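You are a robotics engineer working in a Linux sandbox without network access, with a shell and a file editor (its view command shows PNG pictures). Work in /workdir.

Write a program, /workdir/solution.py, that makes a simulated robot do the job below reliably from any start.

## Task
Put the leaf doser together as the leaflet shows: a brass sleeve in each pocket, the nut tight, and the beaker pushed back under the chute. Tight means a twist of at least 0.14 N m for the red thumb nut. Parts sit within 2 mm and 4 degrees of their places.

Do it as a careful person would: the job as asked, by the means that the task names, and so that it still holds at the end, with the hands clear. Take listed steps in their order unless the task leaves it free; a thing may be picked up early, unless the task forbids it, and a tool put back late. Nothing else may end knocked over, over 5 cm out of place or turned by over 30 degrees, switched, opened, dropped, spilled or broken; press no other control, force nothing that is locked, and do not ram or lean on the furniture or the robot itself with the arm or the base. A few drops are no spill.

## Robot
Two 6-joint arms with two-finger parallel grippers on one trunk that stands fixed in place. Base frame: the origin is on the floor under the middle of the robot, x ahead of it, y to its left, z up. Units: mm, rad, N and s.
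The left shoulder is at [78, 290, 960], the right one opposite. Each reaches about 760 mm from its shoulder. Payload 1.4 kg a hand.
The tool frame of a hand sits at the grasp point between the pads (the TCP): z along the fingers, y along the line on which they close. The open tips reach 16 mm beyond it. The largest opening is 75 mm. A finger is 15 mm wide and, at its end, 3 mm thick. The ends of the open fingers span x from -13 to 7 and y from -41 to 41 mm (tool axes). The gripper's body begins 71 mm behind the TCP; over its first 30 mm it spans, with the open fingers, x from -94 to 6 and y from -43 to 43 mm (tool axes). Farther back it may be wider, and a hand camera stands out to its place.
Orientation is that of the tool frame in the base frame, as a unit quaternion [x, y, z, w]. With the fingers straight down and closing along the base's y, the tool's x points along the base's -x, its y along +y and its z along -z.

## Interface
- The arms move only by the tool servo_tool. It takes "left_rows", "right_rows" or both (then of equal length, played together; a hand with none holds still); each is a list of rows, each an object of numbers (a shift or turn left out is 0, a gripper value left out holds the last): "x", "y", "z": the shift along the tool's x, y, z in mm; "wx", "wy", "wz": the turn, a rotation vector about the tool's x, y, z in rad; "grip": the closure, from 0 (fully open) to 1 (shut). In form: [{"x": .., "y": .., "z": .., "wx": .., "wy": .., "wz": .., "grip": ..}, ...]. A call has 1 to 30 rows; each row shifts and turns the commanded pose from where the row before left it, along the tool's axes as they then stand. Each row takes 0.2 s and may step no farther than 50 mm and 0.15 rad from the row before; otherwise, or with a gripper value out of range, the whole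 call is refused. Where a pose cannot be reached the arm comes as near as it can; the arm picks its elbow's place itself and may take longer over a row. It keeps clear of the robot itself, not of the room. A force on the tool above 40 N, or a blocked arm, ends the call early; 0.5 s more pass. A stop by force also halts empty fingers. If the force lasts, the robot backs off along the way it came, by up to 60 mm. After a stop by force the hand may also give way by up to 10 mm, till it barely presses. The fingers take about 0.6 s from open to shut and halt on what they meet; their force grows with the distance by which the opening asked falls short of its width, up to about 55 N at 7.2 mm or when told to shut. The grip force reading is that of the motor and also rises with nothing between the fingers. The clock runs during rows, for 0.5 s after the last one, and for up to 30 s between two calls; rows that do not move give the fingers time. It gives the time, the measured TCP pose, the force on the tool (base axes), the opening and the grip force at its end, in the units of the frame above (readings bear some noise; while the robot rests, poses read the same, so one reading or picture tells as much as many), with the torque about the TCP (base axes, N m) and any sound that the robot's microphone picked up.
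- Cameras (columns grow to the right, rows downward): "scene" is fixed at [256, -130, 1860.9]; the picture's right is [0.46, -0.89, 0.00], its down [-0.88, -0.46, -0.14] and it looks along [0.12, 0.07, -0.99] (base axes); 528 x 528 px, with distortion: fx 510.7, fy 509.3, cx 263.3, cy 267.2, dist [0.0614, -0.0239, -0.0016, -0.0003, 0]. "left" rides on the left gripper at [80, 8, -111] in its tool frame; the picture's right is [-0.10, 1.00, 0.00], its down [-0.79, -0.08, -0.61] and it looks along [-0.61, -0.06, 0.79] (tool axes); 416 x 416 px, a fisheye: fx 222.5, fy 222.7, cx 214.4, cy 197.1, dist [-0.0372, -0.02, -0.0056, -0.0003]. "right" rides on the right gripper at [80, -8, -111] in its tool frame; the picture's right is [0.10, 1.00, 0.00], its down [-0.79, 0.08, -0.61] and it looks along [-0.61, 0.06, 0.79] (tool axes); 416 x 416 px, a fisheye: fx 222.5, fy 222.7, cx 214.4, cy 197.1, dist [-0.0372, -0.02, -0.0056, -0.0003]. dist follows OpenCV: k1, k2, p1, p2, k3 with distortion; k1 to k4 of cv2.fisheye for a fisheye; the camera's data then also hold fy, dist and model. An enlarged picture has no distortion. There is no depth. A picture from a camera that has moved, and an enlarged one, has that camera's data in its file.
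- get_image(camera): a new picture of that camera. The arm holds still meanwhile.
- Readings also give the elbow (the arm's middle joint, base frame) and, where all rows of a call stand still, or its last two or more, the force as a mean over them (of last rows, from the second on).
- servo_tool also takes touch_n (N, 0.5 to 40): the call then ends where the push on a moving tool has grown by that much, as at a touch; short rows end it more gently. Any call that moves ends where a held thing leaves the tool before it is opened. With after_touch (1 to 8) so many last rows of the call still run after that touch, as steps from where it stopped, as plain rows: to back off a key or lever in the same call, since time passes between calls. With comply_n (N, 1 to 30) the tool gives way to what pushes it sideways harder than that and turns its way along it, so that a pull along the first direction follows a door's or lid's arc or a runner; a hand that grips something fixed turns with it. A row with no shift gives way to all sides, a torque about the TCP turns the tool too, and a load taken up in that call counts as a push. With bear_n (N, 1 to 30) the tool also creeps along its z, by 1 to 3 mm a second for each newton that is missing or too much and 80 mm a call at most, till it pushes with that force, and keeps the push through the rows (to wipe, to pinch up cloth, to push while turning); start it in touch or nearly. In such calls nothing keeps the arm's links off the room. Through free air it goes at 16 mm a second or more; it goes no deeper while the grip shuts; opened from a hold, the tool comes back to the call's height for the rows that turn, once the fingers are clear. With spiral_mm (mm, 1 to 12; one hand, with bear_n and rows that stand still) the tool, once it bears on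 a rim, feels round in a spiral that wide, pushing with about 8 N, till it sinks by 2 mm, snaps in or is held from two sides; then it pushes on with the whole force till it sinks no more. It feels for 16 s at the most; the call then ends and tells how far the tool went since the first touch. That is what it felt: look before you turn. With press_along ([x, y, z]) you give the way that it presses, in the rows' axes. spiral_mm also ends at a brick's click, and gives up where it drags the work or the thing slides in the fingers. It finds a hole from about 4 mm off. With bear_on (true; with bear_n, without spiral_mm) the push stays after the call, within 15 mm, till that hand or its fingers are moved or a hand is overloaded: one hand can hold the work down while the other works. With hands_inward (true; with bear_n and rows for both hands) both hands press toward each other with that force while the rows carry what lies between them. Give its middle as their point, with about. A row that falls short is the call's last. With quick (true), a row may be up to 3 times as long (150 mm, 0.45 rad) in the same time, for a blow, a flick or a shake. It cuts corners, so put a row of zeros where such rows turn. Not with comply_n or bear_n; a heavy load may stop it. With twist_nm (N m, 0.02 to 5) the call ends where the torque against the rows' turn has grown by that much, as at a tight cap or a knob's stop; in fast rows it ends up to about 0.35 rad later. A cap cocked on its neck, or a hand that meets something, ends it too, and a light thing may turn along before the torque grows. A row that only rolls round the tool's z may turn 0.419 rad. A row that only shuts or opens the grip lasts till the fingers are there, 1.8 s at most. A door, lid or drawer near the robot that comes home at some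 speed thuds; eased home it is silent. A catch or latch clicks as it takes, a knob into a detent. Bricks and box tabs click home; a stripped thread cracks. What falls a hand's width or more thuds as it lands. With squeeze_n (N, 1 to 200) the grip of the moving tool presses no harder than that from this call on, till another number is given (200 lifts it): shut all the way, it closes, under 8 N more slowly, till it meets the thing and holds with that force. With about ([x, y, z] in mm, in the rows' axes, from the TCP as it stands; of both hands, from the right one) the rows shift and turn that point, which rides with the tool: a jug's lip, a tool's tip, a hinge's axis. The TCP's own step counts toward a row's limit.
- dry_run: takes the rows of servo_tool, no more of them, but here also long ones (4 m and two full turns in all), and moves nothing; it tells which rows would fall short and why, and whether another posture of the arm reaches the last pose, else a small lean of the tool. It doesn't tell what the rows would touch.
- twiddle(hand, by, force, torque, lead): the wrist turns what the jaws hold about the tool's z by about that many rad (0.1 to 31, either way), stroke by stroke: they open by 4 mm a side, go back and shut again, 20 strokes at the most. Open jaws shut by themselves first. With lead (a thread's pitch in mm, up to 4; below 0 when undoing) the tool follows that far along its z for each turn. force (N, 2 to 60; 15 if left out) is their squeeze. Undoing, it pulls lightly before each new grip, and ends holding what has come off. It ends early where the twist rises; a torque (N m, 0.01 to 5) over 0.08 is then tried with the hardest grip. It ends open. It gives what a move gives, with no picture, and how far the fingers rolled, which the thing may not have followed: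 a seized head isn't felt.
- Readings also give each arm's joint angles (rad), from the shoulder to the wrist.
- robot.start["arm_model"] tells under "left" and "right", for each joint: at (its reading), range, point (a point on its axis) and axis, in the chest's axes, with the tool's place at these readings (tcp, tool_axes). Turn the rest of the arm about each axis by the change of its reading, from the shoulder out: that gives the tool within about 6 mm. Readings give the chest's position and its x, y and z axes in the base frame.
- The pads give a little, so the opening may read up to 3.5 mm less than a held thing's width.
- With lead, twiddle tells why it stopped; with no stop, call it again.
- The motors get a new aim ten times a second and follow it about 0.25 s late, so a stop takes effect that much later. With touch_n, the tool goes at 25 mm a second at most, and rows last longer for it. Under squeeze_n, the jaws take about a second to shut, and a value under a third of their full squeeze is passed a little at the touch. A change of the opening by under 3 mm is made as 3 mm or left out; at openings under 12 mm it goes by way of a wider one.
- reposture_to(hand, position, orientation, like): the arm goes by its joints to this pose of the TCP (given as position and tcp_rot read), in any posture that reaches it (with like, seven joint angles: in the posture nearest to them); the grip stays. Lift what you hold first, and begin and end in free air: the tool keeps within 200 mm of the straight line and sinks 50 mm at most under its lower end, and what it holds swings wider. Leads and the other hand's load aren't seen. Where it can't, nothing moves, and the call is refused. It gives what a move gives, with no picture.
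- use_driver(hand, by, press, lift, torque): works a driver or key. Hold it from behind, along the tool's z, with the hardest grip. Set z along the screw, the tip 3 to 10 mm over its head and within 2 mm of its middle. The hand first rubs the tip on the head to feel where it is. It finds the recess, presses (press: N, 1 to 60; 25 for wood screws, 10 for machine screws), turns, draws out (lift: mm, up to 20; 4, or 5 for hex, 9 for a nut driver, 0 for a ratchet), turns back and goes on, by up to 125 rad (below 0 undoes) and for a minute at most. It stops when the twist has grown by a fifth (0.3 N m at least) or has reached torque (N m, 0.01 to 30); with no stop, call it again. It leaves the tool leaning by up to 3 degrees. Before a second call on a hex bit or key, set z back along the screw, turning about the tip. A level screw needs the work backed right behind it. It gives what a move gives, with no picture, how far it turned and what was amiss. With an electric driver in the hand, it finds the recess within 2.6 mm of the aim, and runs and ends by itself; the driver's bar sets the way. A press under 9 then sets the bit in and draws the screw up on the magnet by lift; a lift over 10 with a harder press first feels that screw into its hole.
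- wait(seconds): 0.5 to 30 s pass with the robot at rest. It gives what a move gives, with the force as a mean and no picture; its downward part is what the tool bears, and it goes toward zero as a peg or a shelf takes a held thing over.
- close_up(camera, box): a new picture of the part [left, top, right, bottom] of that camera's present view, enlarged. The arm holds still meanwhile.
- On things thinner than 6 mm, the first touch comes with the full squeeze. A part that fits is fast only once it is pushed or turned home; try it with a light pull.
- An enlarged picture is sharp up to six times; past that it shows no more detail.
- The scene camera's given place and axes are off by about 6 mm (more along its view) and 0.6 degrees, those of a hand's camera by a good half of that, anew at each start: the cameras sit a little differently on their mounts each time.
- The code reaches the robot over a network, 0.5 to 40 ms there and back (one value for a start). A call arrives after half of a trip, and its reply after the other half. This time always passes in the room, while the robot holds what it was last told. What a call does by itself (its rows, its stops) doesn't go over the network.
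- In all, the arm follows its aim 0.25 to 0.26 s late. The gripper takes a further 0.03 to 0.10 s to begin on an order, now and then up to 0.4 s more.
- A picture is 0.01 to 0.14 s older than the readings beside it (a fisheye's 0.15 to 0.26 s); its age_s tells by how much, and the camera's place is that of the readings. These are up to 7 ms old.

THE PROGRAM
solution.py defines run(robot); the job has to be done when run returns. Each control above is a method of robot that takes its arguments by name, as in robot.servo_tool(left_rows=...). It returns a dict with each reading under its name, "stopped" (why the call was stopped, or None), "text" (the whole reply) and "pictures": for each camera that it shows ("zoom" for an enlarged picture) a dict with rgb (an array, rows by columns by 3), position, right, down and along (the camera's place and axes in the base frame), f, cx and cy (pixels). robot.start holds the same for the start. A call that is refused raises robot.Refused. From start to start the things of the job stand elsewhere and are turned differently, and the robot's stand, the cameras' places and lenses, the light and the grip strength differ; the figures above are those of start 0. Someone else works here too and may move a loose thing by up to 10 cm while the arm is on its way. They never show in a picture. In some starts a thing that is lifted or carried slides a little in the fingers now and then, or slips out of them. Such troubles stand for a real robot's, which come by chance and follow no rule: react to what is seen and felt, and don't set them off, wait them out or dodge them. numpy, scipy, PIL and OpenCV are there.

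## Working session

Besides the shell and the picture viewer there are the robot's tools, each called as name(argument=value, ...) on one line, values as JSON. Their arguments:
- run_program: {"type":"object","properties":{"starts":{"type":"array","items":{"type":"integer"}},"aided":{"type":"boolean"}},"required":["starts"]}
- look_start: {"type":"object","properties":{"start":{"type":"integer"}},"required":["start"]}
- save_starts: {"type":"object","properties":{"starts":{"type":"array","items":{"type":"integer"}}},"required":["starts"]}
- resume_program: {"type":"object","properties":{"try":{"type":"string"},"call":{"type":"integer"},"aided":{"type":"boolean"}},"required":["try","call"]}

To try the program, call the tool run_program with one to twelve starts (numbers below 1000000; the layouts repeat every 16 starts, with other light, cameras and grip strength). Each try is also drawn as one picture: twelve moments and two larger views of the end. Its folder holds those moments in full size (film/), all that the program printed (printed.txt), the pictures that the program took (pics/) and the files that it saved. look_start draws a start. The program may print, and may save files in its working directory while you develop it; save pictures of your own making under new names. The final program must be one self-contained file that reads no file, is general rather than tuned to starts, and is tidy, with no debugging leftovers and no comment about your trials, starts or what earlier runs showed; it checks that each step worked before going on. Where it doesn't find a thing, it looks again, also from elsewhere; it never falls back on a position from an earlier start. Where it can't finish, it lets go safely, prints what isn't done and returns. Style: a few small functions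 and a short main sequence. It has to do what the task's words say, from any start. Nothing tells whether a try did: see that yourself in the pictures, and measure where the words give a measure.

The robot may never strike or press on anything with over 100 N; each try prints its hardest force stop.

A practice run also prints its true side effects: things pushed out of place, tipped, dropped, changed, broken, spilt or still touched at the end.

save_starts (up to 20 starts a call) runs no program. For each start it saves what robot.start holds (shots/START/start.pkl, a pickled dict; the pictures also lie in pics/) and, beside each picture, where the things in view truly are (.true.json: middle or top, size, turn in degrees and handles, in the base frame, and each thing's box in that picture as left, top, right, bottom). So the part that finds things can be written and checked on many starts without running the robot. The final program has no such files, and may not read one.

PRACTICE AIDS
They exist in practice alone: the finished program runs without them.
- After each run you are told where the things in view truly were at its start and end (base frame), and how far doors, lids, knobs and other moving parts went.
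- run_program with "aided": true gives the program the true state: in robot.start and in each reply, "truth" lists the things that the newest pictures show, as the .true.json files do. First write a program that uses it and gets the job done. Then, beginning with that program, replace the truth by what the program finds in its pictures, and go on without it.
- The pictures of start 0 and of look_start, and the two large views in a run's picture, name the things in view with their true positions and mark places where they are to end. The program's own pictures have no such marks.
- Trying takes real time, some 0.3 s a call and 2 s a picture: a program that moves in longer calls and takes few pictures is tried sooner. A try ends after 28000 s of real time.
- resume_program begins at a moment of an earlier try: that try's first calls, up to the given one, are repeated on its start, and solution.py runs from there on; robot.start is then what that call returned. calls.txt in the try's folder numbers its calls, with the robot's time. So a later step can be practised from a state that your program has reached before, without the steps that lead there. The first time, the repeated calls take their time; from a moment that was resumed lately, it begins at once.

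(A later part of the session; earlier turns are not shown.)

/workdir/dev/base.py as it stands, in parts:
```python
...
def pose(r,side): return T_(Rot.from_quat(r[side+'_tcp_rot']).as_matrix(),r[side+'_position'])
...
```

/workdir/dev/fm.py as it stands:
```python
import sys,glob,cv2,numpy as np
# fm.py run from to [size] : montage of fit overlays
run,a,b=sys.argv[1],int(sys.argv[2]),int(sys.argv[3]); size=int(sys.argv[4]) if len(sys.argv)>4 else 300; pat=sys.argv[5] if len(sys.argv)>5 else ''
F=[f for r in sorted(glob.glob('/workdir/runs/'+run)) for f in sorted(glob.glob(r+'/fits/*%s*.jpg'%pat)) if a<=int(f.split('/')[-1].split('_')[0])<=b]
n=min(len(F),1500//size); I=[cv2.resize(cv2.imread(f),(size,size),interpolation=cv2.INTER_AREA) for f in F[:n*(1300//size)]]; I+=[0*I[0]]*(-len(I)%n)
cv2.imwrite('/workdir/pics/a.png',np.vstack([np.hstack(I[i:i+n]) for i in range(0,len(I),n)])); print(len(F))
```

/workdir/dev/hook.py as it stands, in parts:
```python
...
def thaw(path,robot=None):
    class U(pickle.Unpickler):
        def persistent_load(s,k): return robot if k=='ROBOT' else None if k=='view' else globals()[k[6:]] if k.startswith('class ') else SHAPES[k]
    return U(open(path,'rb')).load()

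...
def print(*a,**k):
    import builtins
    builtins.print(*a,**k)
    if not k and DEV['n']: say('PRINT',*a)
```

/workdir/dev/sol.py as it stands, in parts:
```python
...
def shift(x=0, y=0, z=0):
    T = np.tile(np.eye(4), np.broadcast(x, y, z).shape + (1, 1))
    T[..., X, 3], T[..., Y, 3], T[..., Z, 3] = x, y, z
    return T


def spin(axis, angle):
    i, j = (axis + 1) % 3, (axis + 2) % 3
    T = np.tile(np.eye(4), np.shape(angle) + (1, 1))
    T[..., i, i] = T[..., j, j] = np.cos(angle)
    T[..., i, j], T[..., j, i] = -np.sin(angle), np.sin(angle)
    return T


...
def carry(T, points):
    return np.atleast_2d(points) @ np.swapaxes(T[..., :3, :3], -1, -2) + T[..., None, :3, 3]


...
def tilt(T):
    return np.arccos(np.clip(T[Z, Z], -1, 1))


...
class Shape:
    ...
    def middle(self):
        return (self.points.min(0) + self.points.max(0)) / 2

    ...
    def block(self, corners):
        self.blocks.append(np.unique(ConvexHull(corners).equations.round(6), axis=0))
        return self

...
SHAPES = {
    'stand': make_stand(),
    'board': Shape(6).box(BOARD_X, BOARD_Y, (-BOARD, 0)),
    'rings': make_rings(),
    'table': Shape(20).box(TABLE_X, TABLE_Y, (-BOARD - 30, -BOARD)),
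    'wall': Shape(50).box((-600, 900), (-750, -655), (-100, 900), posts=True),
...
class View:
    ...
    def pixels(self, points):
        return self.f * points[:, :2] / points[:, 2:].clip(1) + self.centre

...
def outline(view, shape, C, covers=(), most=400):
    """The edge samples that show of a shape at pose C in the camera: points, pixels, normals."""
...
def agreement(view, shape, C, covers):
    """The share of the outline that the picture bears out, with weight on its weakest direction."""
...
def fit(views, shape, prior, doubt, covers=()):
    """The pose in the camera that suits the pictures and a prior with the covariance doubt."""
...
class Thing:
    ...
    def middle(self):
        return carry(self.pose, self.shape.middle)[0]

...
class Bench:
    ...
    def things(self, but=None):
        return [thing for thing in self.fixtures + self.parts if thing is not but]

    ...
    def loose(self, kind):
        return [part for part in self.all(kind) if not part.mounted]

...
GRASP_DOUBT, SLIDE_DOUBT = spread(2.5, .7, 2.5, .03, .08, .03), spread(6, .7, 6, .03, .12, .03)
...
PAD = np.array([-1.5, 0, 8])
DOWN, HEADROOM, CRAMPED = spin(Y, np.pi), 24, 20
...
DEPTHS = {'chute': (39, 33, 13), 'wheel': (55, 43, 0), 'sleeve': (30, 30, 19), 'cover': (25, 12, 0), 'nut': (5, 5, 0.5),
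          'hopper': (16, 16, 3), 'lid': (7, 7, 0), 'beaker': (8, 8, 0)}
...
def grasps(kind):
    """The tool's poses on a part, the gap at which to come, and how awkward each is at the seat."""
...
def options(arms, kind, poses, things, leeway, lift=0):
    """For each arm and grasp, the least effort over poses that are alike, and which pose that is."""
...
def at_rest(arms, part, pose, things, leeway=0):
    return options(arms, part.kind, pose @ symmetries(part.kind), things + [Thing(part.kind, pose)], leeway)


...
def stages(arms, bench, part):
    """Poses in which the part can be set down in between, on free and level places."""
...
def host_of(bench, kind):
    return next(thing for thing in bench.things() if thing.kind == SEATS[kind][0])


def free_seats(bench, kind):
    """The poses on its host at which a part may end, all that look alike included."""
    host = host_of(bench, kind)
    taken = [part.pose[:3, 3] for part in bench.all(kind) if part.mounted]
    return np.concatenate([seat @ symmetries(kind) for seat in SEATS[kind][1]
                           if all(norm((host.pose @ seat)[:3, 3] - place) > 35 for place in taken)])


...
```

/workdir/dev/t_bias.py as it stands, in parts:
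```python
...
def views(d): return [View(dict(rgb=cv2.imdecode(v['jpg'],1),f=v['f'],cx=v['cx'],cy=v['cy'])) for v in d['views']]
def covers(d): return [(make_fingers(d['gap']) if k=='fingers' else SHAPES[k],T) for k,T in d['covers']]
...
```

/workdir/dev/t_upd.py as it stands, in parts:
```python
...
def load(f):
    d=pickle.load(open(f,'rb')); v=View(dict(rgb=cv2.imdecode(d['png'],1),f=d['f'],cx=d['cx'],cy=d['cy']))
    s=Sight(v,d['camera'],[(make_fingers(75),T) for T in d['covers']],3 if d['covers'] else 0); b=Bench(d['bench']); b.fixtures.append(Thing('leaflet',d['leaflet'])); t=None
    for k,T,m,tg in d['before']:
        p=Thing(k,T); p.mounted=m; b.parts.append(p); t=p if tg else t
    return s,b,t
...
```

```bash
cd /workdir/runs/034_start106; sed -n '/===== put the nut/,$p' log.txt | grep -v ' fit ' | grep -v ' app ' | grep -v 'twist\|NUT' | cut -c1-220 | head -90
```

```text
240 ===== put the nut in place 9 149
242 update 2s nut [ 755. -370.  745.] tilt 90 az 8 -> nut [ 761. -370.  745.] tilt 90 az 11 0.53 missing []
242 plan hopper right pitch 42 gap 25 stage hopper [579. 191. 772.] tilt 71 az -105 15s
250 taken 3.6 [-0.5 -1.5  2.5 -1.6  2.4  0.2]
255 SET
257 update 2s nut [ 761. -370.  745.] tilt 90 az 11 -> nut [ 760. -373.  745.] tilt 90 az 9 0.58 missing []
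257 plan nut right pitch 140 gap 52.0 stage nut [ 486. -529.  745.] tilt 90 az 45 12s
265 taken 27.5 [-0.6 -0.  -0.6  1.3 -3.   0.9]
270 SET
272 update 2s nut [ 486. -529.  745.] tilt 90 az 45 -> nut [ 491. -530.  745.] tilt 90 az 51 0.58 missing []
272 plan nut right pitch 70 gap 52.4 stage False 0s
280 taken 29.2 [ 1.4 -0.  -2.4  0.   0.1 -0. ]
284 HIGH [-1.8 -5.   7.4]
286 LOOK [-0.3  0.2  8.1]
288 LOOK [0.1 1.3 4.3]
291 LOOK [0.9 0.6 3.9]
294 LOOK [ 0.2 -0.8  0.4]
297 END nut True
297 ===== tighten the nut 10 194
478 ===== put the hopper in place 11 210
483 update 8s hopper [579. 191. 772.] tilt 71 az -105 -> hopper [584. 184. 771.] tilt 71 az -105 0.59 missing []
483 plan hopper right pitch 58 gap 25 stage False 1s
493 taken 3.5 [-1.7 -0.9  1.4 -1.1  5.7  0.1]
493 PRINT the hopper cannot be put there as it is held
500 SET
502 update 9s hopper [ 606. -529.  762.] tilt 71 az -165 -> hopper [ 610. -530.  761.] tilt 72 az -164 0.66 missing []
502 plan hopper right pitch 58 gap 25 stage False 1s
508 taken 4.2 [-1.  -1.   1.6 -0.3  2.7 -0.4]
508 PRINT the hopper cannot be put there as it is held
514 SET
517 update 8s hopper [ 606. -529.  762.] tilt 71 az -165 -> hopper [ 610. -521.  760.] tilt 73 az -164 0.58 missing []
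517 plan hopper right pitch 58 gap 25 stage False 1s
524 taken 3.7 [-1.5 -0.9  0.4 -0.6  2.7 -0.1]
524 PRINT the hopper cannot be put there as it is held
530 SET
533 update 0s hopper [ 606. -529.  762.] tilt 71 az -165 ->  missing ['hopper']
548 update 16s None -> hopper [ 604. -528.  761.] tilt 72 az -167 0.68 missing []
568 update 7s hopper [ 604. -528.  761.] tilt 72 az -167 -> hopper [ 607. -528.  761.] tilt 72 az -167 0.65 missing []
568 plan hopper right pitch 58 gap 25 stage False 1s
576 taken 4.0 [-1.3 -1.   1.4 -0.4  3.5 -0.6]
576 PRINT the hopper cannot be put there as it is held
582 SET
597 update 2s None ->  missing []
617 update 7s hopper [ 606. -529.  762.] tilt 71 az -165 -> hopper [ 609. -527.  761.] tilt 72 az -165 0.67 missing []
617 plan hopper right pitch 58 gap 25 stage False 1s
623 taken 4.0 [-1.3 -0.9  1.4 -0.5  2.1  0.3]
623 PRINT the hopper cannot be put there as it is held
629 SET
632 update 8s hopper [ 606. -529.  762.] tilt 71 az -165 -> hopper [ 610. -525.  761.] tilt 72 az -166 0.58 missing []
632 plan hopper right pitch 58 gap 25 stage False 1s
639 taken 4.0 [-1.4 -0.9  1.  -0.8  1.2  0.3]
640 PRINT out of reach
646 SET
649 update 6s hopper [ 606. -529.  762.] tilt 71 az -165 -> hopper [ 605. -531.  761.] tilt 72 az -167 0.54 missing []
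649 plan hopper right pitch 58 gap 25 stage False 1s
656 taken 4.3 [-0.9 -1.   1.8 -0.7  1.7 -0.2]
656 PRINT the hopper cannot be put there as it is held
662 SET
677 update 2s None ->  missing []
697 update 5s hopper [ 606. -529.  762.] tilt 71 az -165 -> hopper [ 607. -537.  761.] tilt 72 az -167 0.63 missing []
697 plan hopper right pitch 58 gap 25 stage False 1s
704 taken 4.0 [-1.8 -0.9  1.4 -0.7  1.   0.6]
704 PRINT the hopper cannot be put there as it is held
710 SET
713 update 6s hopper [ 606. -529.  762.] tilt 71 az -165 -> hopper [ 610. -529.  760.] tilt 73 az -166 0.54 missing []
713 plan hopper right pitch 58 gap 25 stage False 1s
722 PRINT the hopper is not in the fingers
726 update 9s hopper [ 571. -544.  788.] tilt 0 az 0 -> hopper [ 701. -597.  762.] tilt 71 az -96 0.54 missing []
726 plan hopper right pitch 90 gap 52 stage hopper [ 606. -529.  762.] tilt 71 az 60 15s
734 taken 29.2 [-3.9  0.1 -1.8  0.6 -0.3 -0.3]
740 SET
742 update 6s hopper [ 606. -529.  762.] tilt 71 az 60 -> hopper [ 617. -537.  761.] tilt 72 az 53 0.64 missing []
742 plan hopper right pitch 58 gap 25 stage False 0s
749 taken 3.1 [-4.   1.  -1.   1.8  6.9 -1.8]
749 PRINT the hopper cannot be put there as it is held
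```

View /workdir/runs/034_start106/film.png

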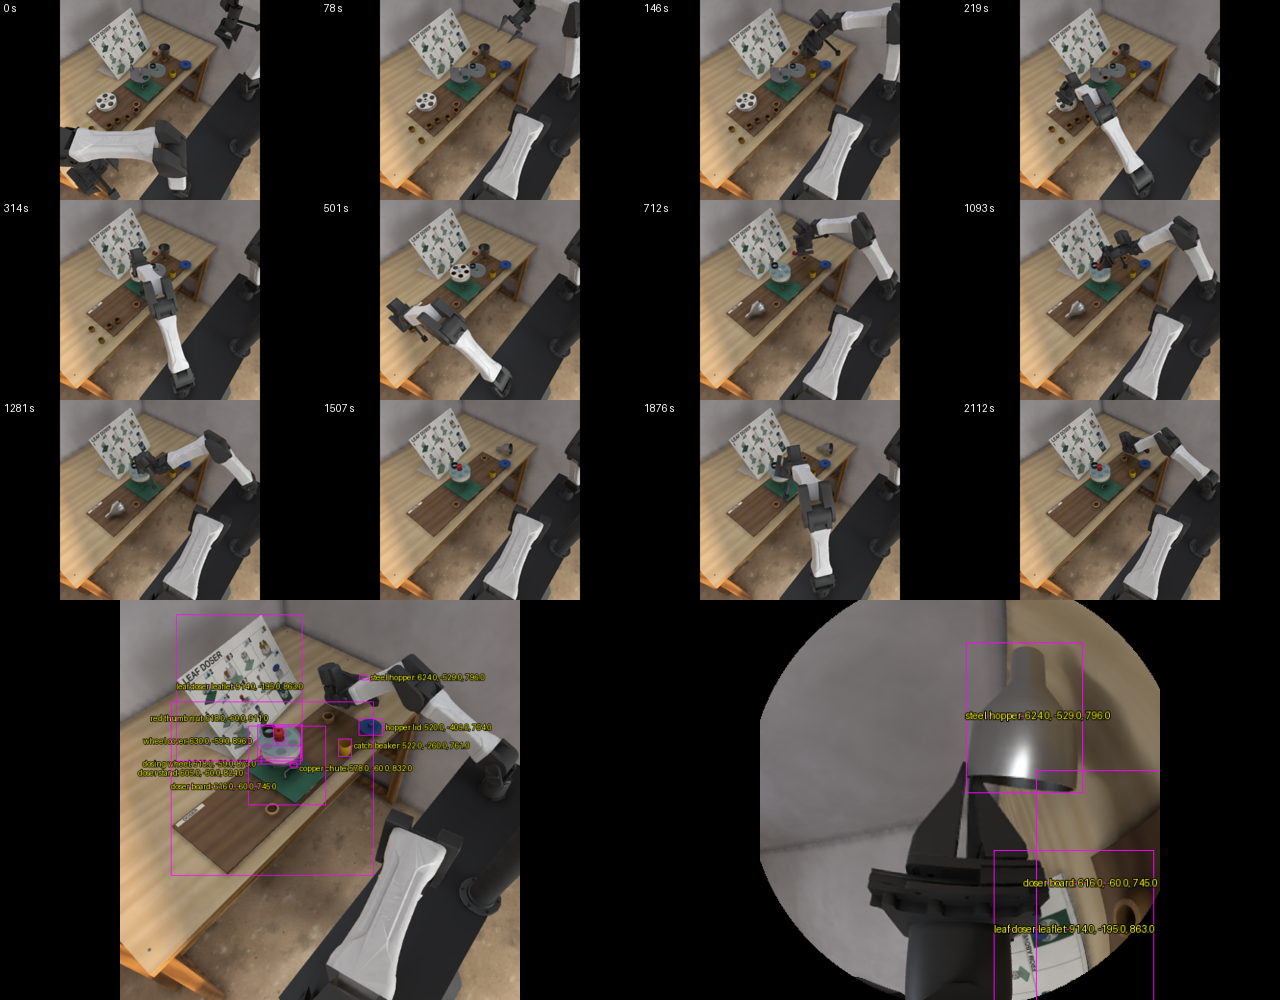

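```bash
cd /workdir; export OMP_NUM_THREADS=1; cat > /tmp/t.py <<'E'
exec(open('/workdir/dev/sol.py').read()); exec(open('/workdir/dev/hook.py').read())
import os; os.chdir('/tmp')
cell,done=thaw('/workdir/runs/034_start106/state478.pkl'); B=cell.bench; arms=cell.arms
part=B.loose('hopper')[0]; kind='hopper'; host=host_of(B,kind); seats=host.pose@free_seats(B,kind); others=B.things(part); clear,_,release=DEPTHS[kind]
holds,gaps,awk=grasps(kind)
goal,wh=options(arms,kind,shift(z=release)@seats,others,0,clear-release+HEADROOM)
start,_=at_rest(arms,part,part.pose,others)
places=stages(arms,B,part); middle=np.array([at_rest(arms,part,T,others)[0] for T in places]); up=np.array([tilt(T)<.1 for T in places])
for g in range(len(holds)):
    if np.isfinite(goal[:,g]).any() or np.isfinite(start[:,g]).any():
        print(g,holds[g][:3,3],'pitch %.0f'%np.degrees(np.arctan2(holds[g][0,2],-holds[g][2,2])),'goal',goal[:,g],'awk %.1f'%awk[g],'start',start[:,g],'upright',middle[up][:,:,g].min(0),'lying',middle[~up][:,:,g].min(0))
print(places[up][:,:3,3])
E
python3 /tmp/t.py | cut -c1-200
```

```text
7 [  0.2  39.3 115.1] pitch -12 goal [inf inf] awk 0.2 start [inf 1.3] upright [0.5 inf] lying [0.3 0.3]
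8 [ -0.7  39.3 114.5] pitch -6 goal [inf inf] awk 0.1 start [inf 1.6] upright [0.6 inf] lying [0.3 0.3]
9 [ -1.5  39.3 113.7] pitch 0 goal [inf inf] awk 0.1 start [inf 1.3] upright [0.6 inf] lying [0.3 0.3]
10 [ -2.3  39.3 114.2] pitch 6 goal [inf inf] awk 0.0 start [inf 1.1] upright [0.6 inf] lying [0.3 0.3]
11 [ -3.1  39.3 114.5] pitch 12 goal [inf inf] awk 0.0 start [inf 0.8] upright [0.6 inf] lying [0.3 0.3]
12 [ -3.9  39.3 114.7] pitch 18 goal [inf inf] awk 0.0 start [inf 0.6] upright [0.5 inf] lying [0.3 0.3]
13 [ -4.6  39.3 114.6] pitch 24 goal [inf inf] awk 0.0 start [1.  0.5] upright [0.4 inf] lying [0.3 0.3]
14 [ -5.3  39.3 114.4] pitch 30 goal [inf inf] awk 0.0 start [0.6 0.5] upright [0.4 1.2] lying [0.3 0.3]
15 [ -5.9  39.3 114. ] pitch 36 goal [inf inf] awk 0.1 start [0.5 0.5] upright [0.4 0.7] lying [0.3 0.4]
16 [ -6.5  39.3 113.4] pitch 42 goal [inf inf] awk 0.1 start [0.5 0.6] upright [0.4 0.6] lying [0.4 0.4]
17 [ -6.9  39.3 112.7] pitch 48 goal [inf inf] awk 0.2 start [0.5 0.7] upright [0.5 0.6] lying [0.4 0.5]
18 [ -7.4  39.3 111.8] pitch 54 goal [inf inf] awk 0.2 start [0.7 0.8] upright [0.6 0.7] lying [0.6 0.6]
32 [ -4.6 -39.3 114.6] pitch 24 goal [inf inf] awk 0.0 start [22.3  inf] upright [0.4 inf] lying [0.3 0.3]
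33 [ -5.3 -39.3 114.4] pitch 30 goal [inf inf] awk 0.0 start [1.1 inf] upright [0.4 1.2] lying [0.3 0.3]
34 [ -5.9 -39.3 114. ] pitch 36 goal [inf inf] awk 0.1 start [0.7 inf] upright [0.4 0.7] lying [0.3 0.3]
35 [ -6.5 -39.3 113.4] pitch 42 goal [inf inf] awk 0.1 start [ 0.6 62.6] upright [0.4 0.6] lying [0.4 0.4]
36 [ -6.9 -39.3 112.7] pitch 48 goal [inf inf] awk 0.2 start [0.6 inf] upright [0.5 0.6] lying [0.5 0.5]
37 [ -7.4 -39.3 111.8] pitch 54 goal [inf inf] awk 0.2 start [0.7 inf] upright [0.6 0.7] lying [0.6 0.6]
38 [ -7.6  39.3 115.1] pitch 58 goal [inf  1.] awk 1.3 start [0.6 0.8] upright [0.5 0.6] lying [0.5 0.6]
39 [ -7.6 -39.3 115.1] pitch 58 goal [inf  1.] awk 1.3 start [0.6 inf] upright [0.5 0.6] lying [0.5 0.5]
41 [ 8.  0. 22.] pitch -110 goal [inf inf] awk 3.0 start [1.1 inf] upright [inf inf] lying [0.5 1.1]
42 [ 8.1  0.  22.4] pitch -100 goal [inf inf] awk 2.5 start [0.6 inf] upright [inf inf] lying [0.4 0.8]
43 [ 8.   0.  22.6] pitch -90 goal [inf inf] awk 2.1 start [0.4 inf] upright [inf inf] lying [0.3 0.6]
44 [ 7.6  0.  25.2] pitch -80 goal [inf inf] awk 1.7 start [0.4 inf] upright [inf inf] lying [0.4 0.6]
45 [ 7.   0.  27.5] pitch -70 goal [inf inf] awk 1.4 start [0.5 inf] upright [inf inf] lying [0.4 1.1]
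46 [ 6.2  0.  29.3] pitch -60 goal [inf inf] awk 1.1 start [0.7 inf] upright [inf inf] lying [0.7 1.6]
47 [-8.1  0.  22.2] pitch 80 goal [1.1 0.8] awk 1.9 start [inf inf] upright [inf inf] lying [inf inf]
48 [-8.   0.  19.6] pitch 90 goal [22.1 21.9] awk 2.7 start [0.8 inf] upright [inf inf] lying [0.6 1. ]
49 [-7.6  0.  19.5] pitch 100 goal [inf inf] awk 3.5 start [0.6 inf] upright [inf inf] lying [0.4 0.6]
50 [-7.   0.  19.2] pitch 110 goal [inf inf] awk 4.3 start [0.7 inf] upright [inf inf] lying [0.3 0.4]
[[ 578.8  190.7  740. ]
 [ 605.7 -529.4  730. ]
 [ 549.7  400.9  730. ]]
```

```bash
cd /workdir/runs; for r in 034_start99 034_start108; do echo == $r; sed -n '/===== put the nut/,/===== tighten/p' $r/log.txt | grep -v ' app ' | grep -v 'fit r held\|fit l held' | cut -c1-130 | head -48; done
```

```text
== 034_start99
207 ===== put the nut in place 9 133
209 update 3s nut [ 511. -170.  756.] tilt 0 az -27 -> nut [ 509. -171.  756.] tilt 0 az 102 0.59 missing []
209 plan nut right pitch 50 gap 52.4 stage False 1s
211   fit r nut 0.51 [-1.9 -0.6 -1.2  0.2 -0.2  0.1] sd [5.2 5.2 3.4 0.6 0.6 6.9] -> [0.8 0.2 0.3 0.4 0.3 6.9]
216 taken 29.4 [ 1.8 -0.  -2.8  0.  -0.3  0.1]
220   fit r stand 0.64 [-1.2 -1.7 -0.5 -0.2  0.2 -0. ] sd [4.  3.6 3.5 0.5 0.6 0.5] -> [0.3 0.3 0.2 0.1 0.1 0.3]
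220   fit r cover 0.54 [-0.1  0.2  0.3  0.1 -0.1 -0.3] sd [0.4 0.4 0.3 0.2 0.2 0.4] -> [0.2 0.2 0.1 0.1 0.1 0.2]
220 HIGH [ 0.1  1.4 17.4]
222   fit r cover 0.59 [-0.   0.6  0.4  0.  -0.   0.1] sd [0.7 0.7 0.9 0.2 0.2 0.4] -> [0.4 0.3 0.2 0.1 0.1 0.3]
222 LOOK [ 0.5 -1.6 10.4]
224   fit r cover 0.53 [-0.6  0.7 -0.7  0.   0.1  0. ] sd [0.8 0.7 0.9 0.2 0.2 0.4] -> [0.5 0.3 0.2 0.1 0.1 0.3]
224 LOOK [0.3 1.  3.3]
227   fit r cover 0.57 [-0.   0.1 -0.  -0.  -0.  -0.1] sd [1.  0.9 1.3 0.3 0.3 0.4] -> [0.5 0.3 0.2 0.1 0.2 0.3]
227 LOOK [3.7 4.7 4.9]
230   fit r cover 0.43 [ 0.5 -0.9 -0.3 -0.1  0.  -0.3] sd [1.1 0.9 1.3 0.3 0.3 0.4] -> [0.5 0.3 0.2 0.1 0.2 0.3]
230 LOOK [ 1.1 -0.2  3.1]
233   fit r cover 0.56 [-0.2  0.5 -0.4  0.   0.   0.1] sd [1.  0.9 1.3 0.3 0.3 0.4] -> [0.6 0.3 0.2 0.1 0.2 0.3]
233 LOOK [1.  0.5 3.9]
236   fit r cover 0.38 [-0.2  0.1 -0.3  0.   0.1 -0.1] sd [1.  0.9 1.3 0.3 0.3 0.4] -> [0.6 0.4 0.2 0.1 0.2 0.3]
236 LOOK [0.9 0.2 3.2]
239   fit r cover 0.59 [ 0.7  0.2  1.   0.  -0.2  0. ] sd [1.1 0.9 1.4 0.3 0.3 0.4] -> [0.6 0.3 0.2 0.1 0.2 0.3]
239 LOOK [4.4 0.9 4.9]
242   fit r cover 0.39 [ 0.2 -0.7 -0.2 -0.1 -0.  -0.1] sd [1.1 0.9 1.3 0.3 0.3 0.4] -> [0.6 0.4 0.2 0.1 0.1 0.3]
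242 LOOK [3.4 3.5 5. ]
245   fit r cover 0.59 [-0.6 -0.2 -0.8 -0.1  0.1 -0. ] sd [1.1 0.9 1.3 0.3 0.3 0.4] -> [0.6 0.4 0.2 0.1 0.1 0.3]
245 LOOK [ 3.6 -1.   5. ]
248   fit r cover 0.39 [ 0.  -0.1 -0.  -0.  -0.  -0.1] sd [1.1 0.9 1.3 0.3 0.3 0.4] -> [0.6 0.4 0.2 0.1 0.1 0.3]
248 LOOK [-0.5 -1.2  4.5]
251   fit r cover 0.62 [ 0.3  0.9  1.1  0.1 -0.1  0.2] sd [1.1 0.9 1.3 0.3 0.3 0.4] -> [0.6 0.3 0.1 0.1 0.1 0.3]
251 LOOK [0.6 2.2 5.3]
254   fit r cover 0.61 [-0.3 -0.1 -0.5 -0.1  0.1  0. ] sd [1.1 0.9 1.3 0.3 0.3 0.4] -> [0.6 0.3 0.2 0.1 0.1 0.3]
254 LOOK [ 2.5 -0.8  5.1]
257   fit r cover 0.58 [ 0.2 -0.1 -0.1  0.1  0.  -0. ] sd [1.  0.9 1.3 0.3 0.3 0.4] -> [0.6 0.3 0.1 0.1 0.1 0.3]
257 LOOK [3.6 3.9 5.1]
257 PRINT the nut does not go in
263 SET
265 update 1s nut [ 444. -487.  746.] tilt 0 az 0 -> nut [ 453. -490.  746.] tilt 0 az 69 0.67 missing []
265 plan nut right pitch 50 gap 52.4 stage False 0s
267   fit r nut 0.48 [-0.2 -1.7  0.5 -0.4 -0.3  0. ] sd [7.3 6.  4.1 0.7 1.  6.9] -> [0.3 0.1 0.2 0.2 0.3 6.9]
271 taken 28.8 [ 1.6 -0.   1.  -0.3  0.   0.4]
275   fit r stand 0.63 [-1.2  2.1  0.9  0.3  0.2  0.3] sd [4.6 3.6 3.8 0.5 0.6 0.6] -> [0.3 0.3 0.2 0.1 0.1 0.3]
275   fit r cover 0.56 [-0.  -0.   0.2  0.1 -0.1 -0.1] sd [0.4 0.4 0.3 0.2 0.2 0.4] -> [0.2 0.2 0.1 0.1 0.1 0.2]
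275 HIGH [-0.1 -0.2 15.4]
277   fit r cover 0.58 [-0.4 -0.3 -0.8 -0.1  0.1 -0.1] sd [0.7 0.7 0.9 0.2 0.2 0.4] -> [0.4 0.3 0.2 0.1 0.1 0.3]
277 LOOK [ 0.8 -0.1 11.4]
279   fit r cover 0.55 [-0.1  0.  -0.1 -0.   0.  -0.1] sd [0.8 0.7 0.9 0.2 0.3 0.4] -> [0.4 0.3 0.2 0.1 0.1 0.3]
279 LOOK [3.3 4.3 5. ]
282   fit r cover 0.58 [ 0.1  0.6  0.5  0.  -0.  -0.1] sd [1.  0.9 1.3 0.3 0.3 0.4] -> [0.5 0.3 0.2 0.1 0.2 0.3]
== 034_start108
216 ===== put the nut in place 9 144
218 update 4s nut [424. -81. 756.] tilt 0 az 138 -> nut [421. -84. 756.] tilt 0 az 130 0.51 missing []
218 plan nut left pitch 50 gap 52.4 stage False 1s
222   fit l nut 0.50 [-1.9  2.1  1.9  0.1 -0.6  0.1] sd [5.4 4.8 3.5 0.4 0.7 6.9] -> [0.3 0.1 0.2 0.2 0.2 6.9]
228 taken 29.4 [ 1.5  0.1 -0.5 -0.1 -0.3 -0. ]
232   fit l stand 0.62 [-3.7  1.8 -3.1  0.4  0.4 -0.2] sd [4.  3.2 2.9 0.4 0.5 0.5] -> [0.4 0.3 0.3 0.1 0.1 0.2]
232   fit l cover 0.40 [ 0.   0.9  0.2  0.1 -0.3 -0.2] sd [0.4 0.4 0.4 0.2 0.2 0.4] -> [0.2 0.2 0.1 0.1 0.1 0.3]
232 HIGH [ 5.4 -3.1 18.2]
234   fit l cover 0.40 [ 0.3  1.1 -0.6  0.1 -0.   0.1] sd [0.8 0.7 0.9 0.2 0.3 0.4] -> [0.4 0.3 0.2 0.1 0.2 0.3]
234 LOOK [-5.8  4.4 13.4]
236   fit l cover 0.35 [ 0.3 -0.   0.2 -0.1 -0.1 -0.1] sd [0.8 0.7 0.9 0.2 0.3 0.4] -> [0.4 0.4 0.2 0.1 0.1 0.3]
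236 LOOK [ 2.8 -1.   6.1]
239   fit l cover 0.37 [ 0.2 -0.   0.  -0.  -0.  -0.1] sd [1.  0.9 1.2 0.3 0.3 0.4] -> [0.4 0.4 0.2 0.1 0.2 0.3]
239 LOOK [ 2.9 -2.   6.2]
242   fit l cover 0.40 [-0.5 -0.3 -0.7  0.   0.1 -0.2] sd [1.1 0.9 1.2 0.3 0.3 0.4] -> [0.5 0.4 0.2 0.1 0.2 0.3]
242 LOOK [ 3.4 -3.4  6.1]
245   fit l cover 0.40 [ 0.5  0.2  0.2 -0.  -0.1 -0.1] sd [1.1 0.9 1.2 0.3 0.3 0.4] -> [0.5 0.5 0.2 0.1 0.2 0.3]
245 LOOK [2.7 0.3 5.9]
248   fit l cover 0.41 [-0.2 -0.5  0.2 -0.1 -0.  -0.2] sd [1.1 0.9 1.2 0.3 0.3 0.4] -> [0.5 0.5 0.2 0.1 0.2 0.3]
248 LOOK [ 2.7 -1.9  6.2]
251   fit l cover 0.38 [ 0.7  0.6  0.1  0.  -0.   0.1] sd [1.1 0.9 1.2 0.3 0.3 0.4] -> [0.5 0.5 0.2 0.1 0.2 0.3]
251 LOOK [ 3.1 -1.3  6. ]
254   fit l cover 0.40 [-0.4 -0.2 -0.5 -0.   0.2 -0. ] sd [1.1 0.9 1.2 0.3 0.3 0.4] -> [0.5 0.5 0.2 0.1 0.2 0.3]
254 LOOK [2.3 0.6 6. ]
257   fit l cover 0.40 [ 0.3 -0.9  1.1 -0.1 -0.2 -0.2] sd [1.1 0.9 1.2 0.3 0.3 0.4] -> [0.5 0.5 0.2 0.1 0.2 0.3]
257 LOOK [ 3.1 -3.5  6.2]
260   fit l cover 0.39 [-0.3  0.1 -0.4  0.   0.1  0.1] sd [1.1 0.9 1.2 0.3 0.3 0.4] -> [0.5 0.5 0.2 0.1 0.2 0.3]
260 LOOK [ 2.9 -0.8  5.9]
263   fit l cover 0.35 [-0.  -0.1 -0.4  0.   0.  -0. ] sd [1.1 0.9 1.2 0.3 0.3 0.4] -> [0.5 0.5 0.2 0.1 0.2 0.3]
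263 LOOK [-1.7  0.7  5.5]
266   fit l cover 0.42 [ 0.  -0.2  0.3 -0.  -0.  -0. ] sd [1.1 0.9 1.2 0.3 0.3 0.4] -> [0.5 0.5 0.2 0.1 0.2 0.3]
266 LOOK [ 3.6 -3.8  6. ]
269   fit l cover 0.38 [-0.2  0.6 -0.7  0.1  0.1  0.1] sd [1.1 0.9 1.2 0.3 0.3 0.4] -> [0.5 0.5 0.2 0.1 0.2 0.3]
269 LOOK [2.6 0.4 5.8]
269 PRINT the nut does not go in
275 SET
277 update 1s nut [425. 469. 746.] tilt 0 az 0 -> nut [438. 473. 746.] tilt 0 az -136 0.52 missing []
277 plan nut left pitch 50 gap 52.4 stage False 0s
279   fit l nut 0.50 [-0.6  0.   2.6  0.5 -0.5  0.1] sd [6.2 5.5 3.3 0.7 0.8 6.9] -> [0.3 0.1 0.2 0.2 0.3 6.9]
284 taken 28.7 [ 1.6  0.  -0.5  0.2 -0.6 -0.3]
288   fit l stand 0.62 [-3.  -1.4 -1.2 -0.2  0.6  0.3] sd [4.5 3.4 3.2 0.4 0.6 0.6] -> [0.4 0.3 0.2 0.1 0.1 0.3]
288   fit l cover 0.49 [-0.3  0.1  0.4 -0.1 -0.   0.1] sd [0.4 0.4 0.4 0.2 0.2 0.4] -> [0.2 0.2 0.1 0.1 0.1 0.2]
288 HIGH [ 3.5 -1.9 17.5]
290   fit l cover 0.43 [-0.6  0.1 -0.7  0.1  0.  -0.1] sd [0.7 0.6 0.9 0.2 0.2 0.4] -> [0.3 0.3 0.2 0.1 0.1 0.3]
290 LOOK [-0.9  2.1  9.9]
292   fit l cover 0.36 [ 0.1 -0.1  0.1 -0.1 -0.1  0. ] sd [0.8 0.7 1.  0.2 0.3 0.4] -> [0.4 0.3 0.2 0.1 0.2 0.3]
292 LOOK [ 1.7 -0.3  3.8]
295   fit l cover 0.31 [-0.1  0.  -0.5  0.   0.1 -0. ] sd [1.1 0.9 1.3 0.3 0.3 0.4] -> [0.5 0.4 0.2 0.1 0.2 0.3]
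```

```bash
cd /workdir/runs; for r in 034_start99 034_start108; do echo == $r; sed -n '/===== put the nut/,/===== tighten/p' $r/log.txt | grep  ' app \|LOOK\|HIGH' | cut -c1-130 | sed -n 2,24p; done; cd /workdir; cat > dev/tr.py <<'E'
import pickle,sys,numpy as np
np.set_printoptions(precision=1,suppress=True,linewidth=200)
L=pickle.load(open('/workdir/runs/%s/log.pkl'%sys.argv[1],'rb'))
for n,name,kw,r in L:
    if int(sys.argv[2])<=n<=int(sys.argv[3]) and name=='close_up':
        print(n,[(t['name'][-6:],t.get('middle')) for t in r.get('truth',[]) if any(k in t['name'] for k in sys.argv[4:])])
E
python3 dev/tr.py 034_start99 220 240 nut cover
```

```text
== 034_start99
213   app [-0.1  0.3  0.2] q [ 1.1 -1.   1.  -1.3 -1.4  1.3] F [-0.3, 0.6, 1.3]
218   app [-0.6  0.5 -1.8] q [ 1.3  4.6 -4.4  6.3 -1.8  6.6] F [-0.2, 0.1, 0.5]
220 HIGH [ 0.1  1.4 17.4]
221   app [ 0.5 -1.  -1.1] q [-3.   1.9  0.4 -0.6  4.7 -5.7] F [0.4, 0.4, 1.4]
222 LOOK [ 0.5 -1.6 10.4]
223   app [-0.5  1.7  5.1] q [ 3.9 -8.4 -1.6  0.8 -4.4  4.1] F [1.0, -0.4, 4.9]
224 LOOK [0.3 1.  3.3]
225   app [-0.3 -1.1 -1.1] q [-1.7 -2.3  7.9 -5.7  1.  -0.7] F [0.2, -0.1, 0.8]
226   app [3.5 4.6 7. ] q [  4.3  -0.3 -11.5 -14.2  -1.   -0.7] F [0.5, 0.1, 3.8]
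227 LOOK [3.7 4.7 4.9]
228   app [-0.5  0.3 -1.8] q [ 1.6  2.9  0.2  0.7 -3.8  5.5] F [0.2, -0.1, 0.8]
229   app [ 1.8 -0.1  5.2] q [ -1.   -2.1 -14.    9.9  -1.9  -1.6] F [-1.1, -0.2, 5.7]
230 LOOK [ 1.1 -0.2  3.1]
231   app [0.5 1.3 0.5] q [  1.8   4.8 -10.6   7.   -1.3   1.9] F [0.3, 0.3, 1.0]
232   app [0.3 0.2 5.9] q [ 1.  -7.  -9.8 12.  -3.7  1.4] F [-1.4, -1.9, 5.9]
233 LOOK [1.  0.5 3.9]
234   app [-1.2  0.7 -0.1] q [ 3.2 -3.6  7.6 -6.3 -3.8  0.2] F [0.5, -0.3, 1.1]
235   app [2.4 0.9 5.3] q [  0.3  -0.9 -13.8   4.4  -4.1   1.6] F [-0.4, -1.9, 6.1]
236 LOOK [0.9 0.2 3.2]
237   app [-0.5  0.5  0.2] q [ 2.  -1.8  3.2 -3.4 -1.9 -2.1] F [1.2, -0.4, 1.2]
238   app [3.5 1.6 8.2] q [ -2.3  -3.5 -15.3  -0.2   5.9   1.4] F [-1.4, -0.4, 3.6]
239 LOOK [4.4 0.9 4.9]
240   app [ 1.1 -0.4  0.9] q [ -2.3   3.  -10.2   9.5   1.9   1.5] F [0.0, -0.7, 0.8]
== 034_start108
224   app [-0.6  0.4 -2.1] q [ 0.2  4.6 -3.7  6.6 -1.2 -1.9] F [-0.8, -0.3, 1.9]
225   app [-0.   0.5 -0.8] q [ 1.2  1.6  1.3 -2.4 -1.2 -0.9] F [-1.0, -0.6, 1.5]
230   app [ 0.9  0.2 -2.8] q [ 1.5  7.8 -2.1 -1.2 -1.6  1.6] F [-0.2, -0.3, 1.9]
232 HIGH [ 5.4 -3.1 18.2]
233   app [-0.7  0.5 -1.2] q [-1.3 -0.9  4.8 -1.8  5.6 -2.2] F [0.4, -0.5, 1.3]
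234 LOOK [-5.8  4.4 13.4]
235   app [ 3.1 -1.1  8.6] q [  3.1  -7.5 -12.9   1.9  -7.    0.5] F [-2.1, 0.7, 6.0]
236 LOOK [ 2.8 -1.   6.1]
237   app [ 0.8  0.8 -0.1] q [ 3.5  0.5  1.4 -4.3 -4.4 -0.6] F [-0.7, -0.5, 1.1]
238   app [ 2.8 -1.9  8.6] q [-1.5 -8.8 -9.9 -2.8  2.6 -0.6] F [-1.9, -0.1, 6.0]
239 LOOK [ 2.9 -2.   6.2]
240   app [-0.4 -0.5 -1.2] q [-2.   3.1 -2.7  4.4  2.3 -0.4] F [-1.4, -0.9, 1.4]
241   app [ 2.3 -2.6  7.9] q [ -2.5  -9.6  -3.2 -12.5   0.2   0.5] F [-1.6, 0.0, 5.1]
242 LOOK [ 3.4 -3.4  6.1]
243   app [-1.1 -0.7 -0.9] q [-2.8 -0.4  3.  -0.8  2.5 -3. ] F [0.0, -0.4, 0.2]
244   app [ 2.5 -0.4  8.5] q [  1.9  -7.6 -17.2  13.1  -2.7   5.5] F [-2.6, 1.2, 5.9]
245 LOOK [2.7 0.3 5.9]
246   app [0.1 0.9 0.6] q [ 2.4 -0.8 -3.2  6.4 -2.8  2. ] F [-0.2, -0.1, 1.2]
247   app [ 3.2 -1.9  8.8] q [  0.2  -9.9  -5.3 -11.4  -2.2   1.1] F [-0.6, 0.2, 3.3]
248 LOOK [ 2.7 -1.9  6.2]
249   app [ 0.1 -1.3  1.1] q [-3.7  0.6 -5.1  3.1  5.2 -1.7] F [-0.9, 0.6, 1.2]
250   app [2.4 0.1 8.5] q [  3.6 -10.9  -9.2   3.6  -5.    3.5] F [-1.5, 1.4, 6.4]
251 LOOK [ 3.1 -1.3  6. ]
220 [(' cover', None), ('mb nut', None)]
222 [(' cover', None), ('mb nut', None)]
224 [(' cover', None), ('mb nut', None)]
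227 [(' cover', None), ('mb nut', None)]
230 [(' cover', None), ('mb nut', None)]
233 [(' cover', None), ('mb nut', None)]
236 [(' cover', None), ('mb nut', None)]
239 [(' cover', None), ('mb nut', None)]
```

```bash
cd /workdir; python3 - <<'E'
import pickle
L=pickle.load(open('/workdir/runs/034_start99/log.pkl','rb'))
r=[r for n,_,_,r in L if n==224][0]; print([t for t in r['truth'] if 'nut' in t['name']])
E
sed -i "s/t.get('middle')/t.get('middle_mm') or t.get('center') or {k:v for k,v in t.items() if 'mid' in k or 'cent' in k}/" dev/tr.py
```

```text
[{'name': 'red thumb nut', 'centre': [567.0, -9.0, 922.0], 'size': [31.0, 31.0, 32.0], 'yaw': -3.0, 'tilt': 1, 'foot_top_z': [906.0, 938.0]}]
```

```bash
cd /workdir/runs; for r in 03[134]_*; do echo -n "$r: "; sed -n '/===== put the nut/,/===== tighten/p' $r/log.txt | grep  'PROBE\|LOOK\|HOVER' | wc -l; done | tr '\n' ' '; echo; sed -n '/===== put the nut/,/===== tighten/p' 034_start108/log.txt | grep  'held' | cut -c1-130 | head -8; cd ..; python3 dev/tr.py 034_start108 228 245 nut; python3 dev/fm.py 034_start108 228 239 400
```

```text
031_start64: 2 031_start67: 2 031_start68: 2 031_start70: 2 031_start72: 0 031_start74: 2 031_start78: 2 033_start72: 2 033_start81: 2 033_start90: 0 033_start900: 2 033_start901: 2 033_start905: 3 033_start91: 2 033_start919: 16 034_start102: 4 034_start106: 4 034_start108: 19 034_start109: 3 034_start110: 2 034_start111: 2 034_start98: 2 034_start99: 19 
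228   fit l held nut 0.09 [-2.4 -2.2 -7.8 -2.6  5.7 -0. ] sd [6.9 1.1 6.  1.7 6.9 1.7] -> [0.6 0.2 0.5 0.6 0.4 1.7]
232   fit l held nut 0.12 [-6.1 -1.   0.  -0.7 -1.9 -0.1] sd [6.9 1.1 6.  1.7 6.9 1.7] -> [0.6 0.3 0.8 0.6 0.5 1.7]
234   fit l held nut 0.13 [-5.3 -2.4 -7.3 -0.7  4.2 -0.9] sd [7.  1.1 6.  1.7 6.9 1.7] -> [0.6 0.2 0.5 0.4 0.4 1.7]
236   fit l held nut 0.10 [-5.7 -1.3  0.7 -0.4 -0.6  0.3] sd [6.8 1.1 6.  1.7 6.9 1.7] -> [0.6 0.2 0.7 0.4 0.5 1.7]
239   fit l held nut 0.22 [-11.5  -0.1   1.7   1.6  23.6   0.2] sd [6.8 1.1 6.  1.7 6.9 1.7] -> [0.7 0.1 0.2 0.4 0.7 1.7]
242   fit l held nut 0.11 [-11.2  -0.2   3.8  -0.8   8.4  -0. ] sd [6.8 1.1 6.  1.7 6.9 1.7] -> [0.5 0.1 0.4 0.3 1.2 1.7]
245   fit l held nut 0.35 [-9.8 -0.6  1.5 -0.4 29.3  0.1] sd [6.8 1.1 6.  1.7 6.9 1.7] -> [0.6 0.1 0.1 0.4 0.4 1.7]
248   fit l held nut 0.22 [-10.9  -0.3   1.2   1.3  23.1   0.1] sd [6.8 1.1 6.  1.7 6.9 1.7] -> [0.8 0.1 0.3 0.4 0.8 1.7]
228 [('mb nut', {'centre': [422.0, -69.0, 797.0]})]
231 [('mb nut', {'centre': [520.0, 40.0, 938.0]})]
232 [('mb nut', {'centre': [520.0, 40.0, 938.0]})]
234 [('mb nut', {'centre': [514.0, 43.0, 931.0]})]
236 [('mb nut', {'centre': [523.0, 37.0, 923.0]})]
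239 [('mb nut', {'centre': [523.0, 36.0, 924.0]})]
242 [('mb nut', {'centre': [523.0, 35.0, 924.0]})]
245 [('mb nut', {'centre': [523.0, 39.0, 923.0]})]
10
```

View /workdir/pics/a.png

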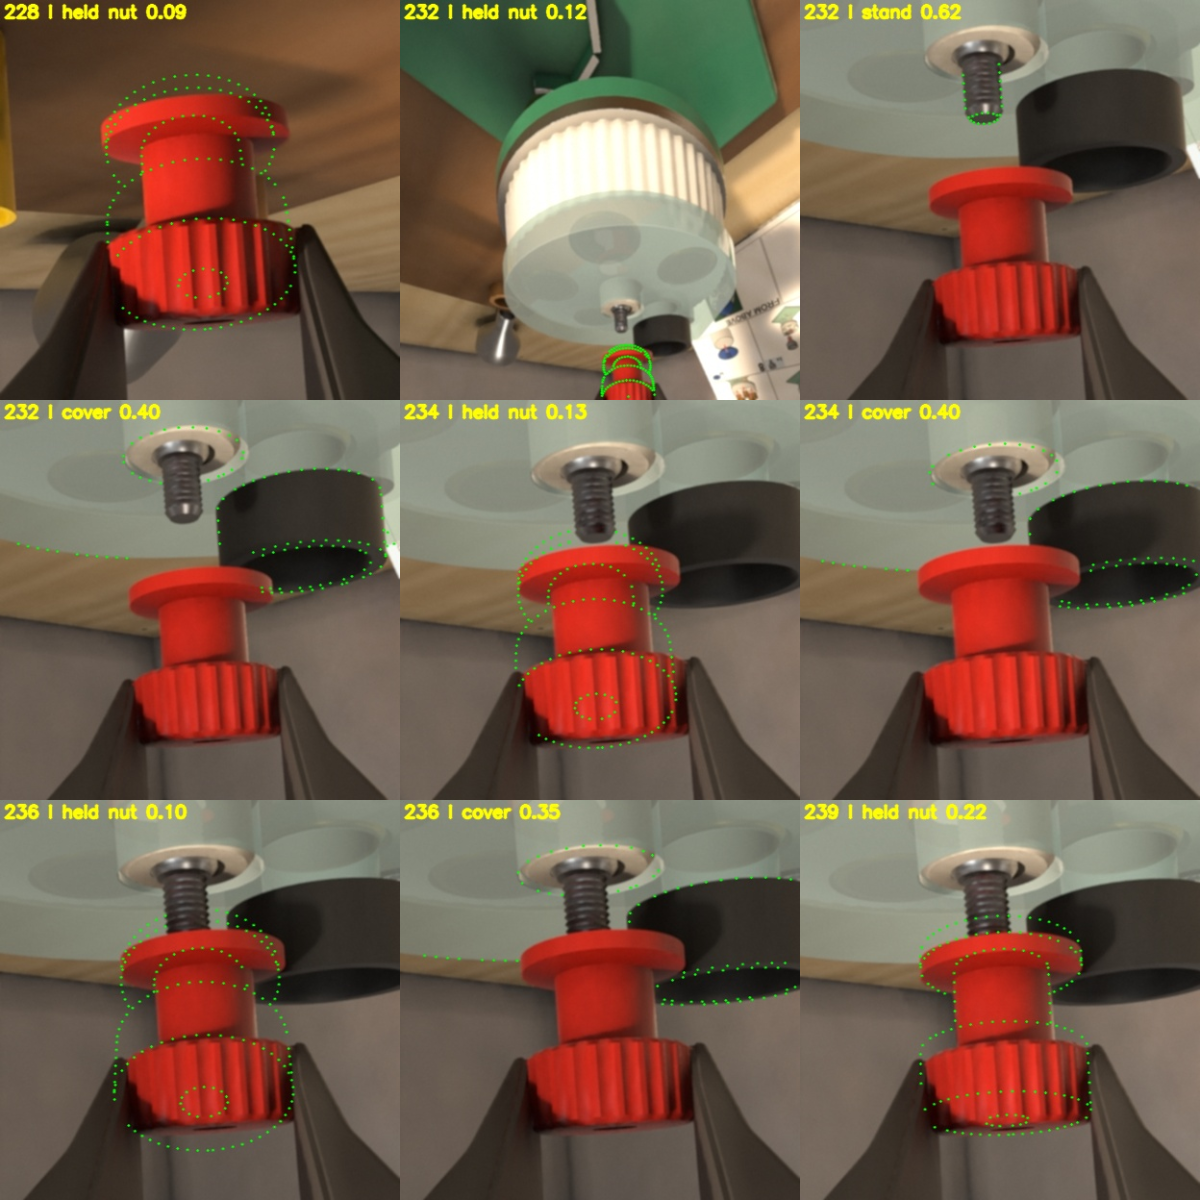

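```bash
cd /workdir; export OMP_NUM_THREADS=1; cat > dev/t_held.py <<'E'
__name__='x'; exec(open('/workdir/dev/t_bias.py').read())
run=sys.argv[1]; ims=[]
for n in sys.argv[2:]:
    f=glob.glob('/workdir/runs/%s/fits/%03d_*held*.pkl'%(run,int(n)))[0]; d=pickle.load(open(f,'rb')); V=views(d); sh=SHAPES[d['kind']]; cov=covers(d); M=d['mount']
    slid=np.sqrt(d['doubt'][0,0])>4
    G=shift(*PAD)@spin(Y,.6*slid)@shift(*-PAD)@M@d['prior']; pivot=G[:3,:3].T
    A=np.block([[pivot,np.cross(np.eye(3),carry(inv(G),PAD)[0])@pivot],[0*pivot,pivot]]); R=[]
    for turn,doubt in [(0,GRASP_DOUBT)]+[(t,SLIDE_DOUBT) for t in (0,.3,-.3,.6,-.6)]:
        prior=inv(M)@shift(*PAD)@spin(Y,turn)@shift(*-PAD)@G; C=fit(V,sh,prior,A@doubt@A.T,cov)[0]; a=agreement(V[0],sh,C,cov); R.append((a-.04*bool(R)-.04*abs(turn),C))
        if len(R)<4: print(n,turn,'%.2f'%a,carry(M@C,sh.middle)[0],np.degrees(np.arctan2((M@C)[0,2],-(M@C)[2,2])).round(1))
    C=max(R,key=lambda r:r[0])[1]; im=V[0].rgb.copy()
    for x,y in outline(V[0],sh,C,cov,200)[1]: cv2.circle(im,(int(x*16),int(y*16)),12,(0,255,0),-1,cv2.LINE_AA,4)
    ims.append(cv2.resize(im,(420,420))[...,::-1])
cv2.imwrite('/workdir/pics/a.png',np.hstack(ims))
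E
python3 dev/t_held.py 034_start108 232 234 236
```

```text
232 0 0.41 [ 6.18 -0.31 19.78] -50.0
232 0 0.42 [ 6.06 -0.34 20.03] -50.0
232 0.3 0.42 [ 6.07 -0.34 20.07] -50.2
234 0 0.41 [ 8.97  0.31 13.25] -51.8
234 0 0.40 [ 9.07  0.31 13.04] -51.7
234 0.3 0.40 [ 9.07  0.31 13.06] -51.8
236 0 0.39 [ 9.16  0.33 12.83] -51.5
236 0 0.39 [ 9.18  0.34 12.78] -51.4
236 0.3 0.39 [ 9.17  0.33 12.82] -51.5
```

View /workdir/pics/a.png

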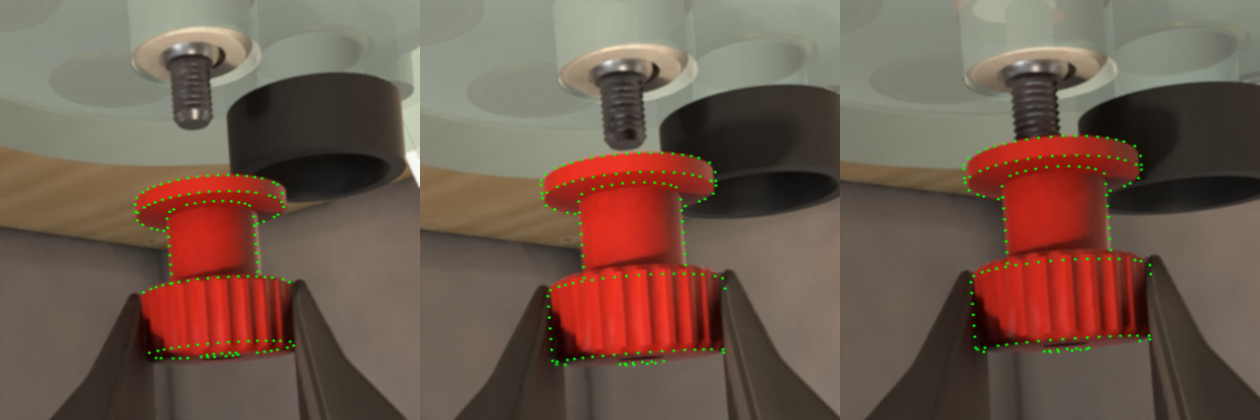

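```bash
cd /workdir; export OMP_NUM_THREADS=1; for r in runs/03[134]_*; do echo -n "${r:5}: $(sed -n '/===== put the nut/,/===== tighten/p' $r/log.txt | grep 'plan nut' | tail -1 | awk '{print $4,$6}') n=$(sed -n '/===== put the nut/,/===== tighten/p' $r/log.txt | grep  'PROBE\|LOOK\|HOVER' | wc -l) | "; done; cat > /tmp/t.py <<'E'
__name__='x'; exec(open('/workdir/dev/t_bias.py').read())
ims=[]
for run,n in (('034_start108',234),('034_start99',222)):
    d=pickle.load(open(glob.glob('/workdir/runs/%s/fits/%03d_*held*.pkl'%(run,n))[0],'rb')); V=views(d)[0]; u=V.pixels(carry(d['C'],SHAPES['nut'].middle))[0].astype(int); s=int(V.f*24/d['C'][2,3])
    im=cv2.getRectSubPix(V.rgb,(2*s,2*s),(float(u[0]),float(u[1]))); ims.append(cv2.resize((255*(im/255)**.6).astype(np.uint8),(600,600),interpolation=cv2.INTER_CUBIC)[...,::-1])
cv2.imwrite('/workdir/pics/a.png',np.hstack(ims))
E
python3 /tmp/t.py
```

```text
031_start64: right 40 n=2 | 031_start67: right 50 n=2 | 031_start68: left 50 n=2 | 031_start70: left 60 n=2 | 031_start72:  n=0 | 031_start74: right 70 n=2 | 031_start78: right 40 n=2 | 033_start72: right 40 n=2 | 033_start81: left 40 n=2 | 033_start90:  n=0 | 033_start900: left 50 n=2 | 033_start901: right 50 n=2 | 033_start905: right 40 n=3 | 033_start91: right 50 n=2 | 033_start919: right 40 n=16 | 034_start102: right 60 n=4 | 034_start106: right 70 n=4 | 034_start108: left 50 n=19 | 034_start109: right 50 n=3 | 034_start110: right 40 n=2 | 034_start111: right 40 n=2 | 034_start98: left 40 n=2 | 034_start99: right 50 n=19 | 
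```

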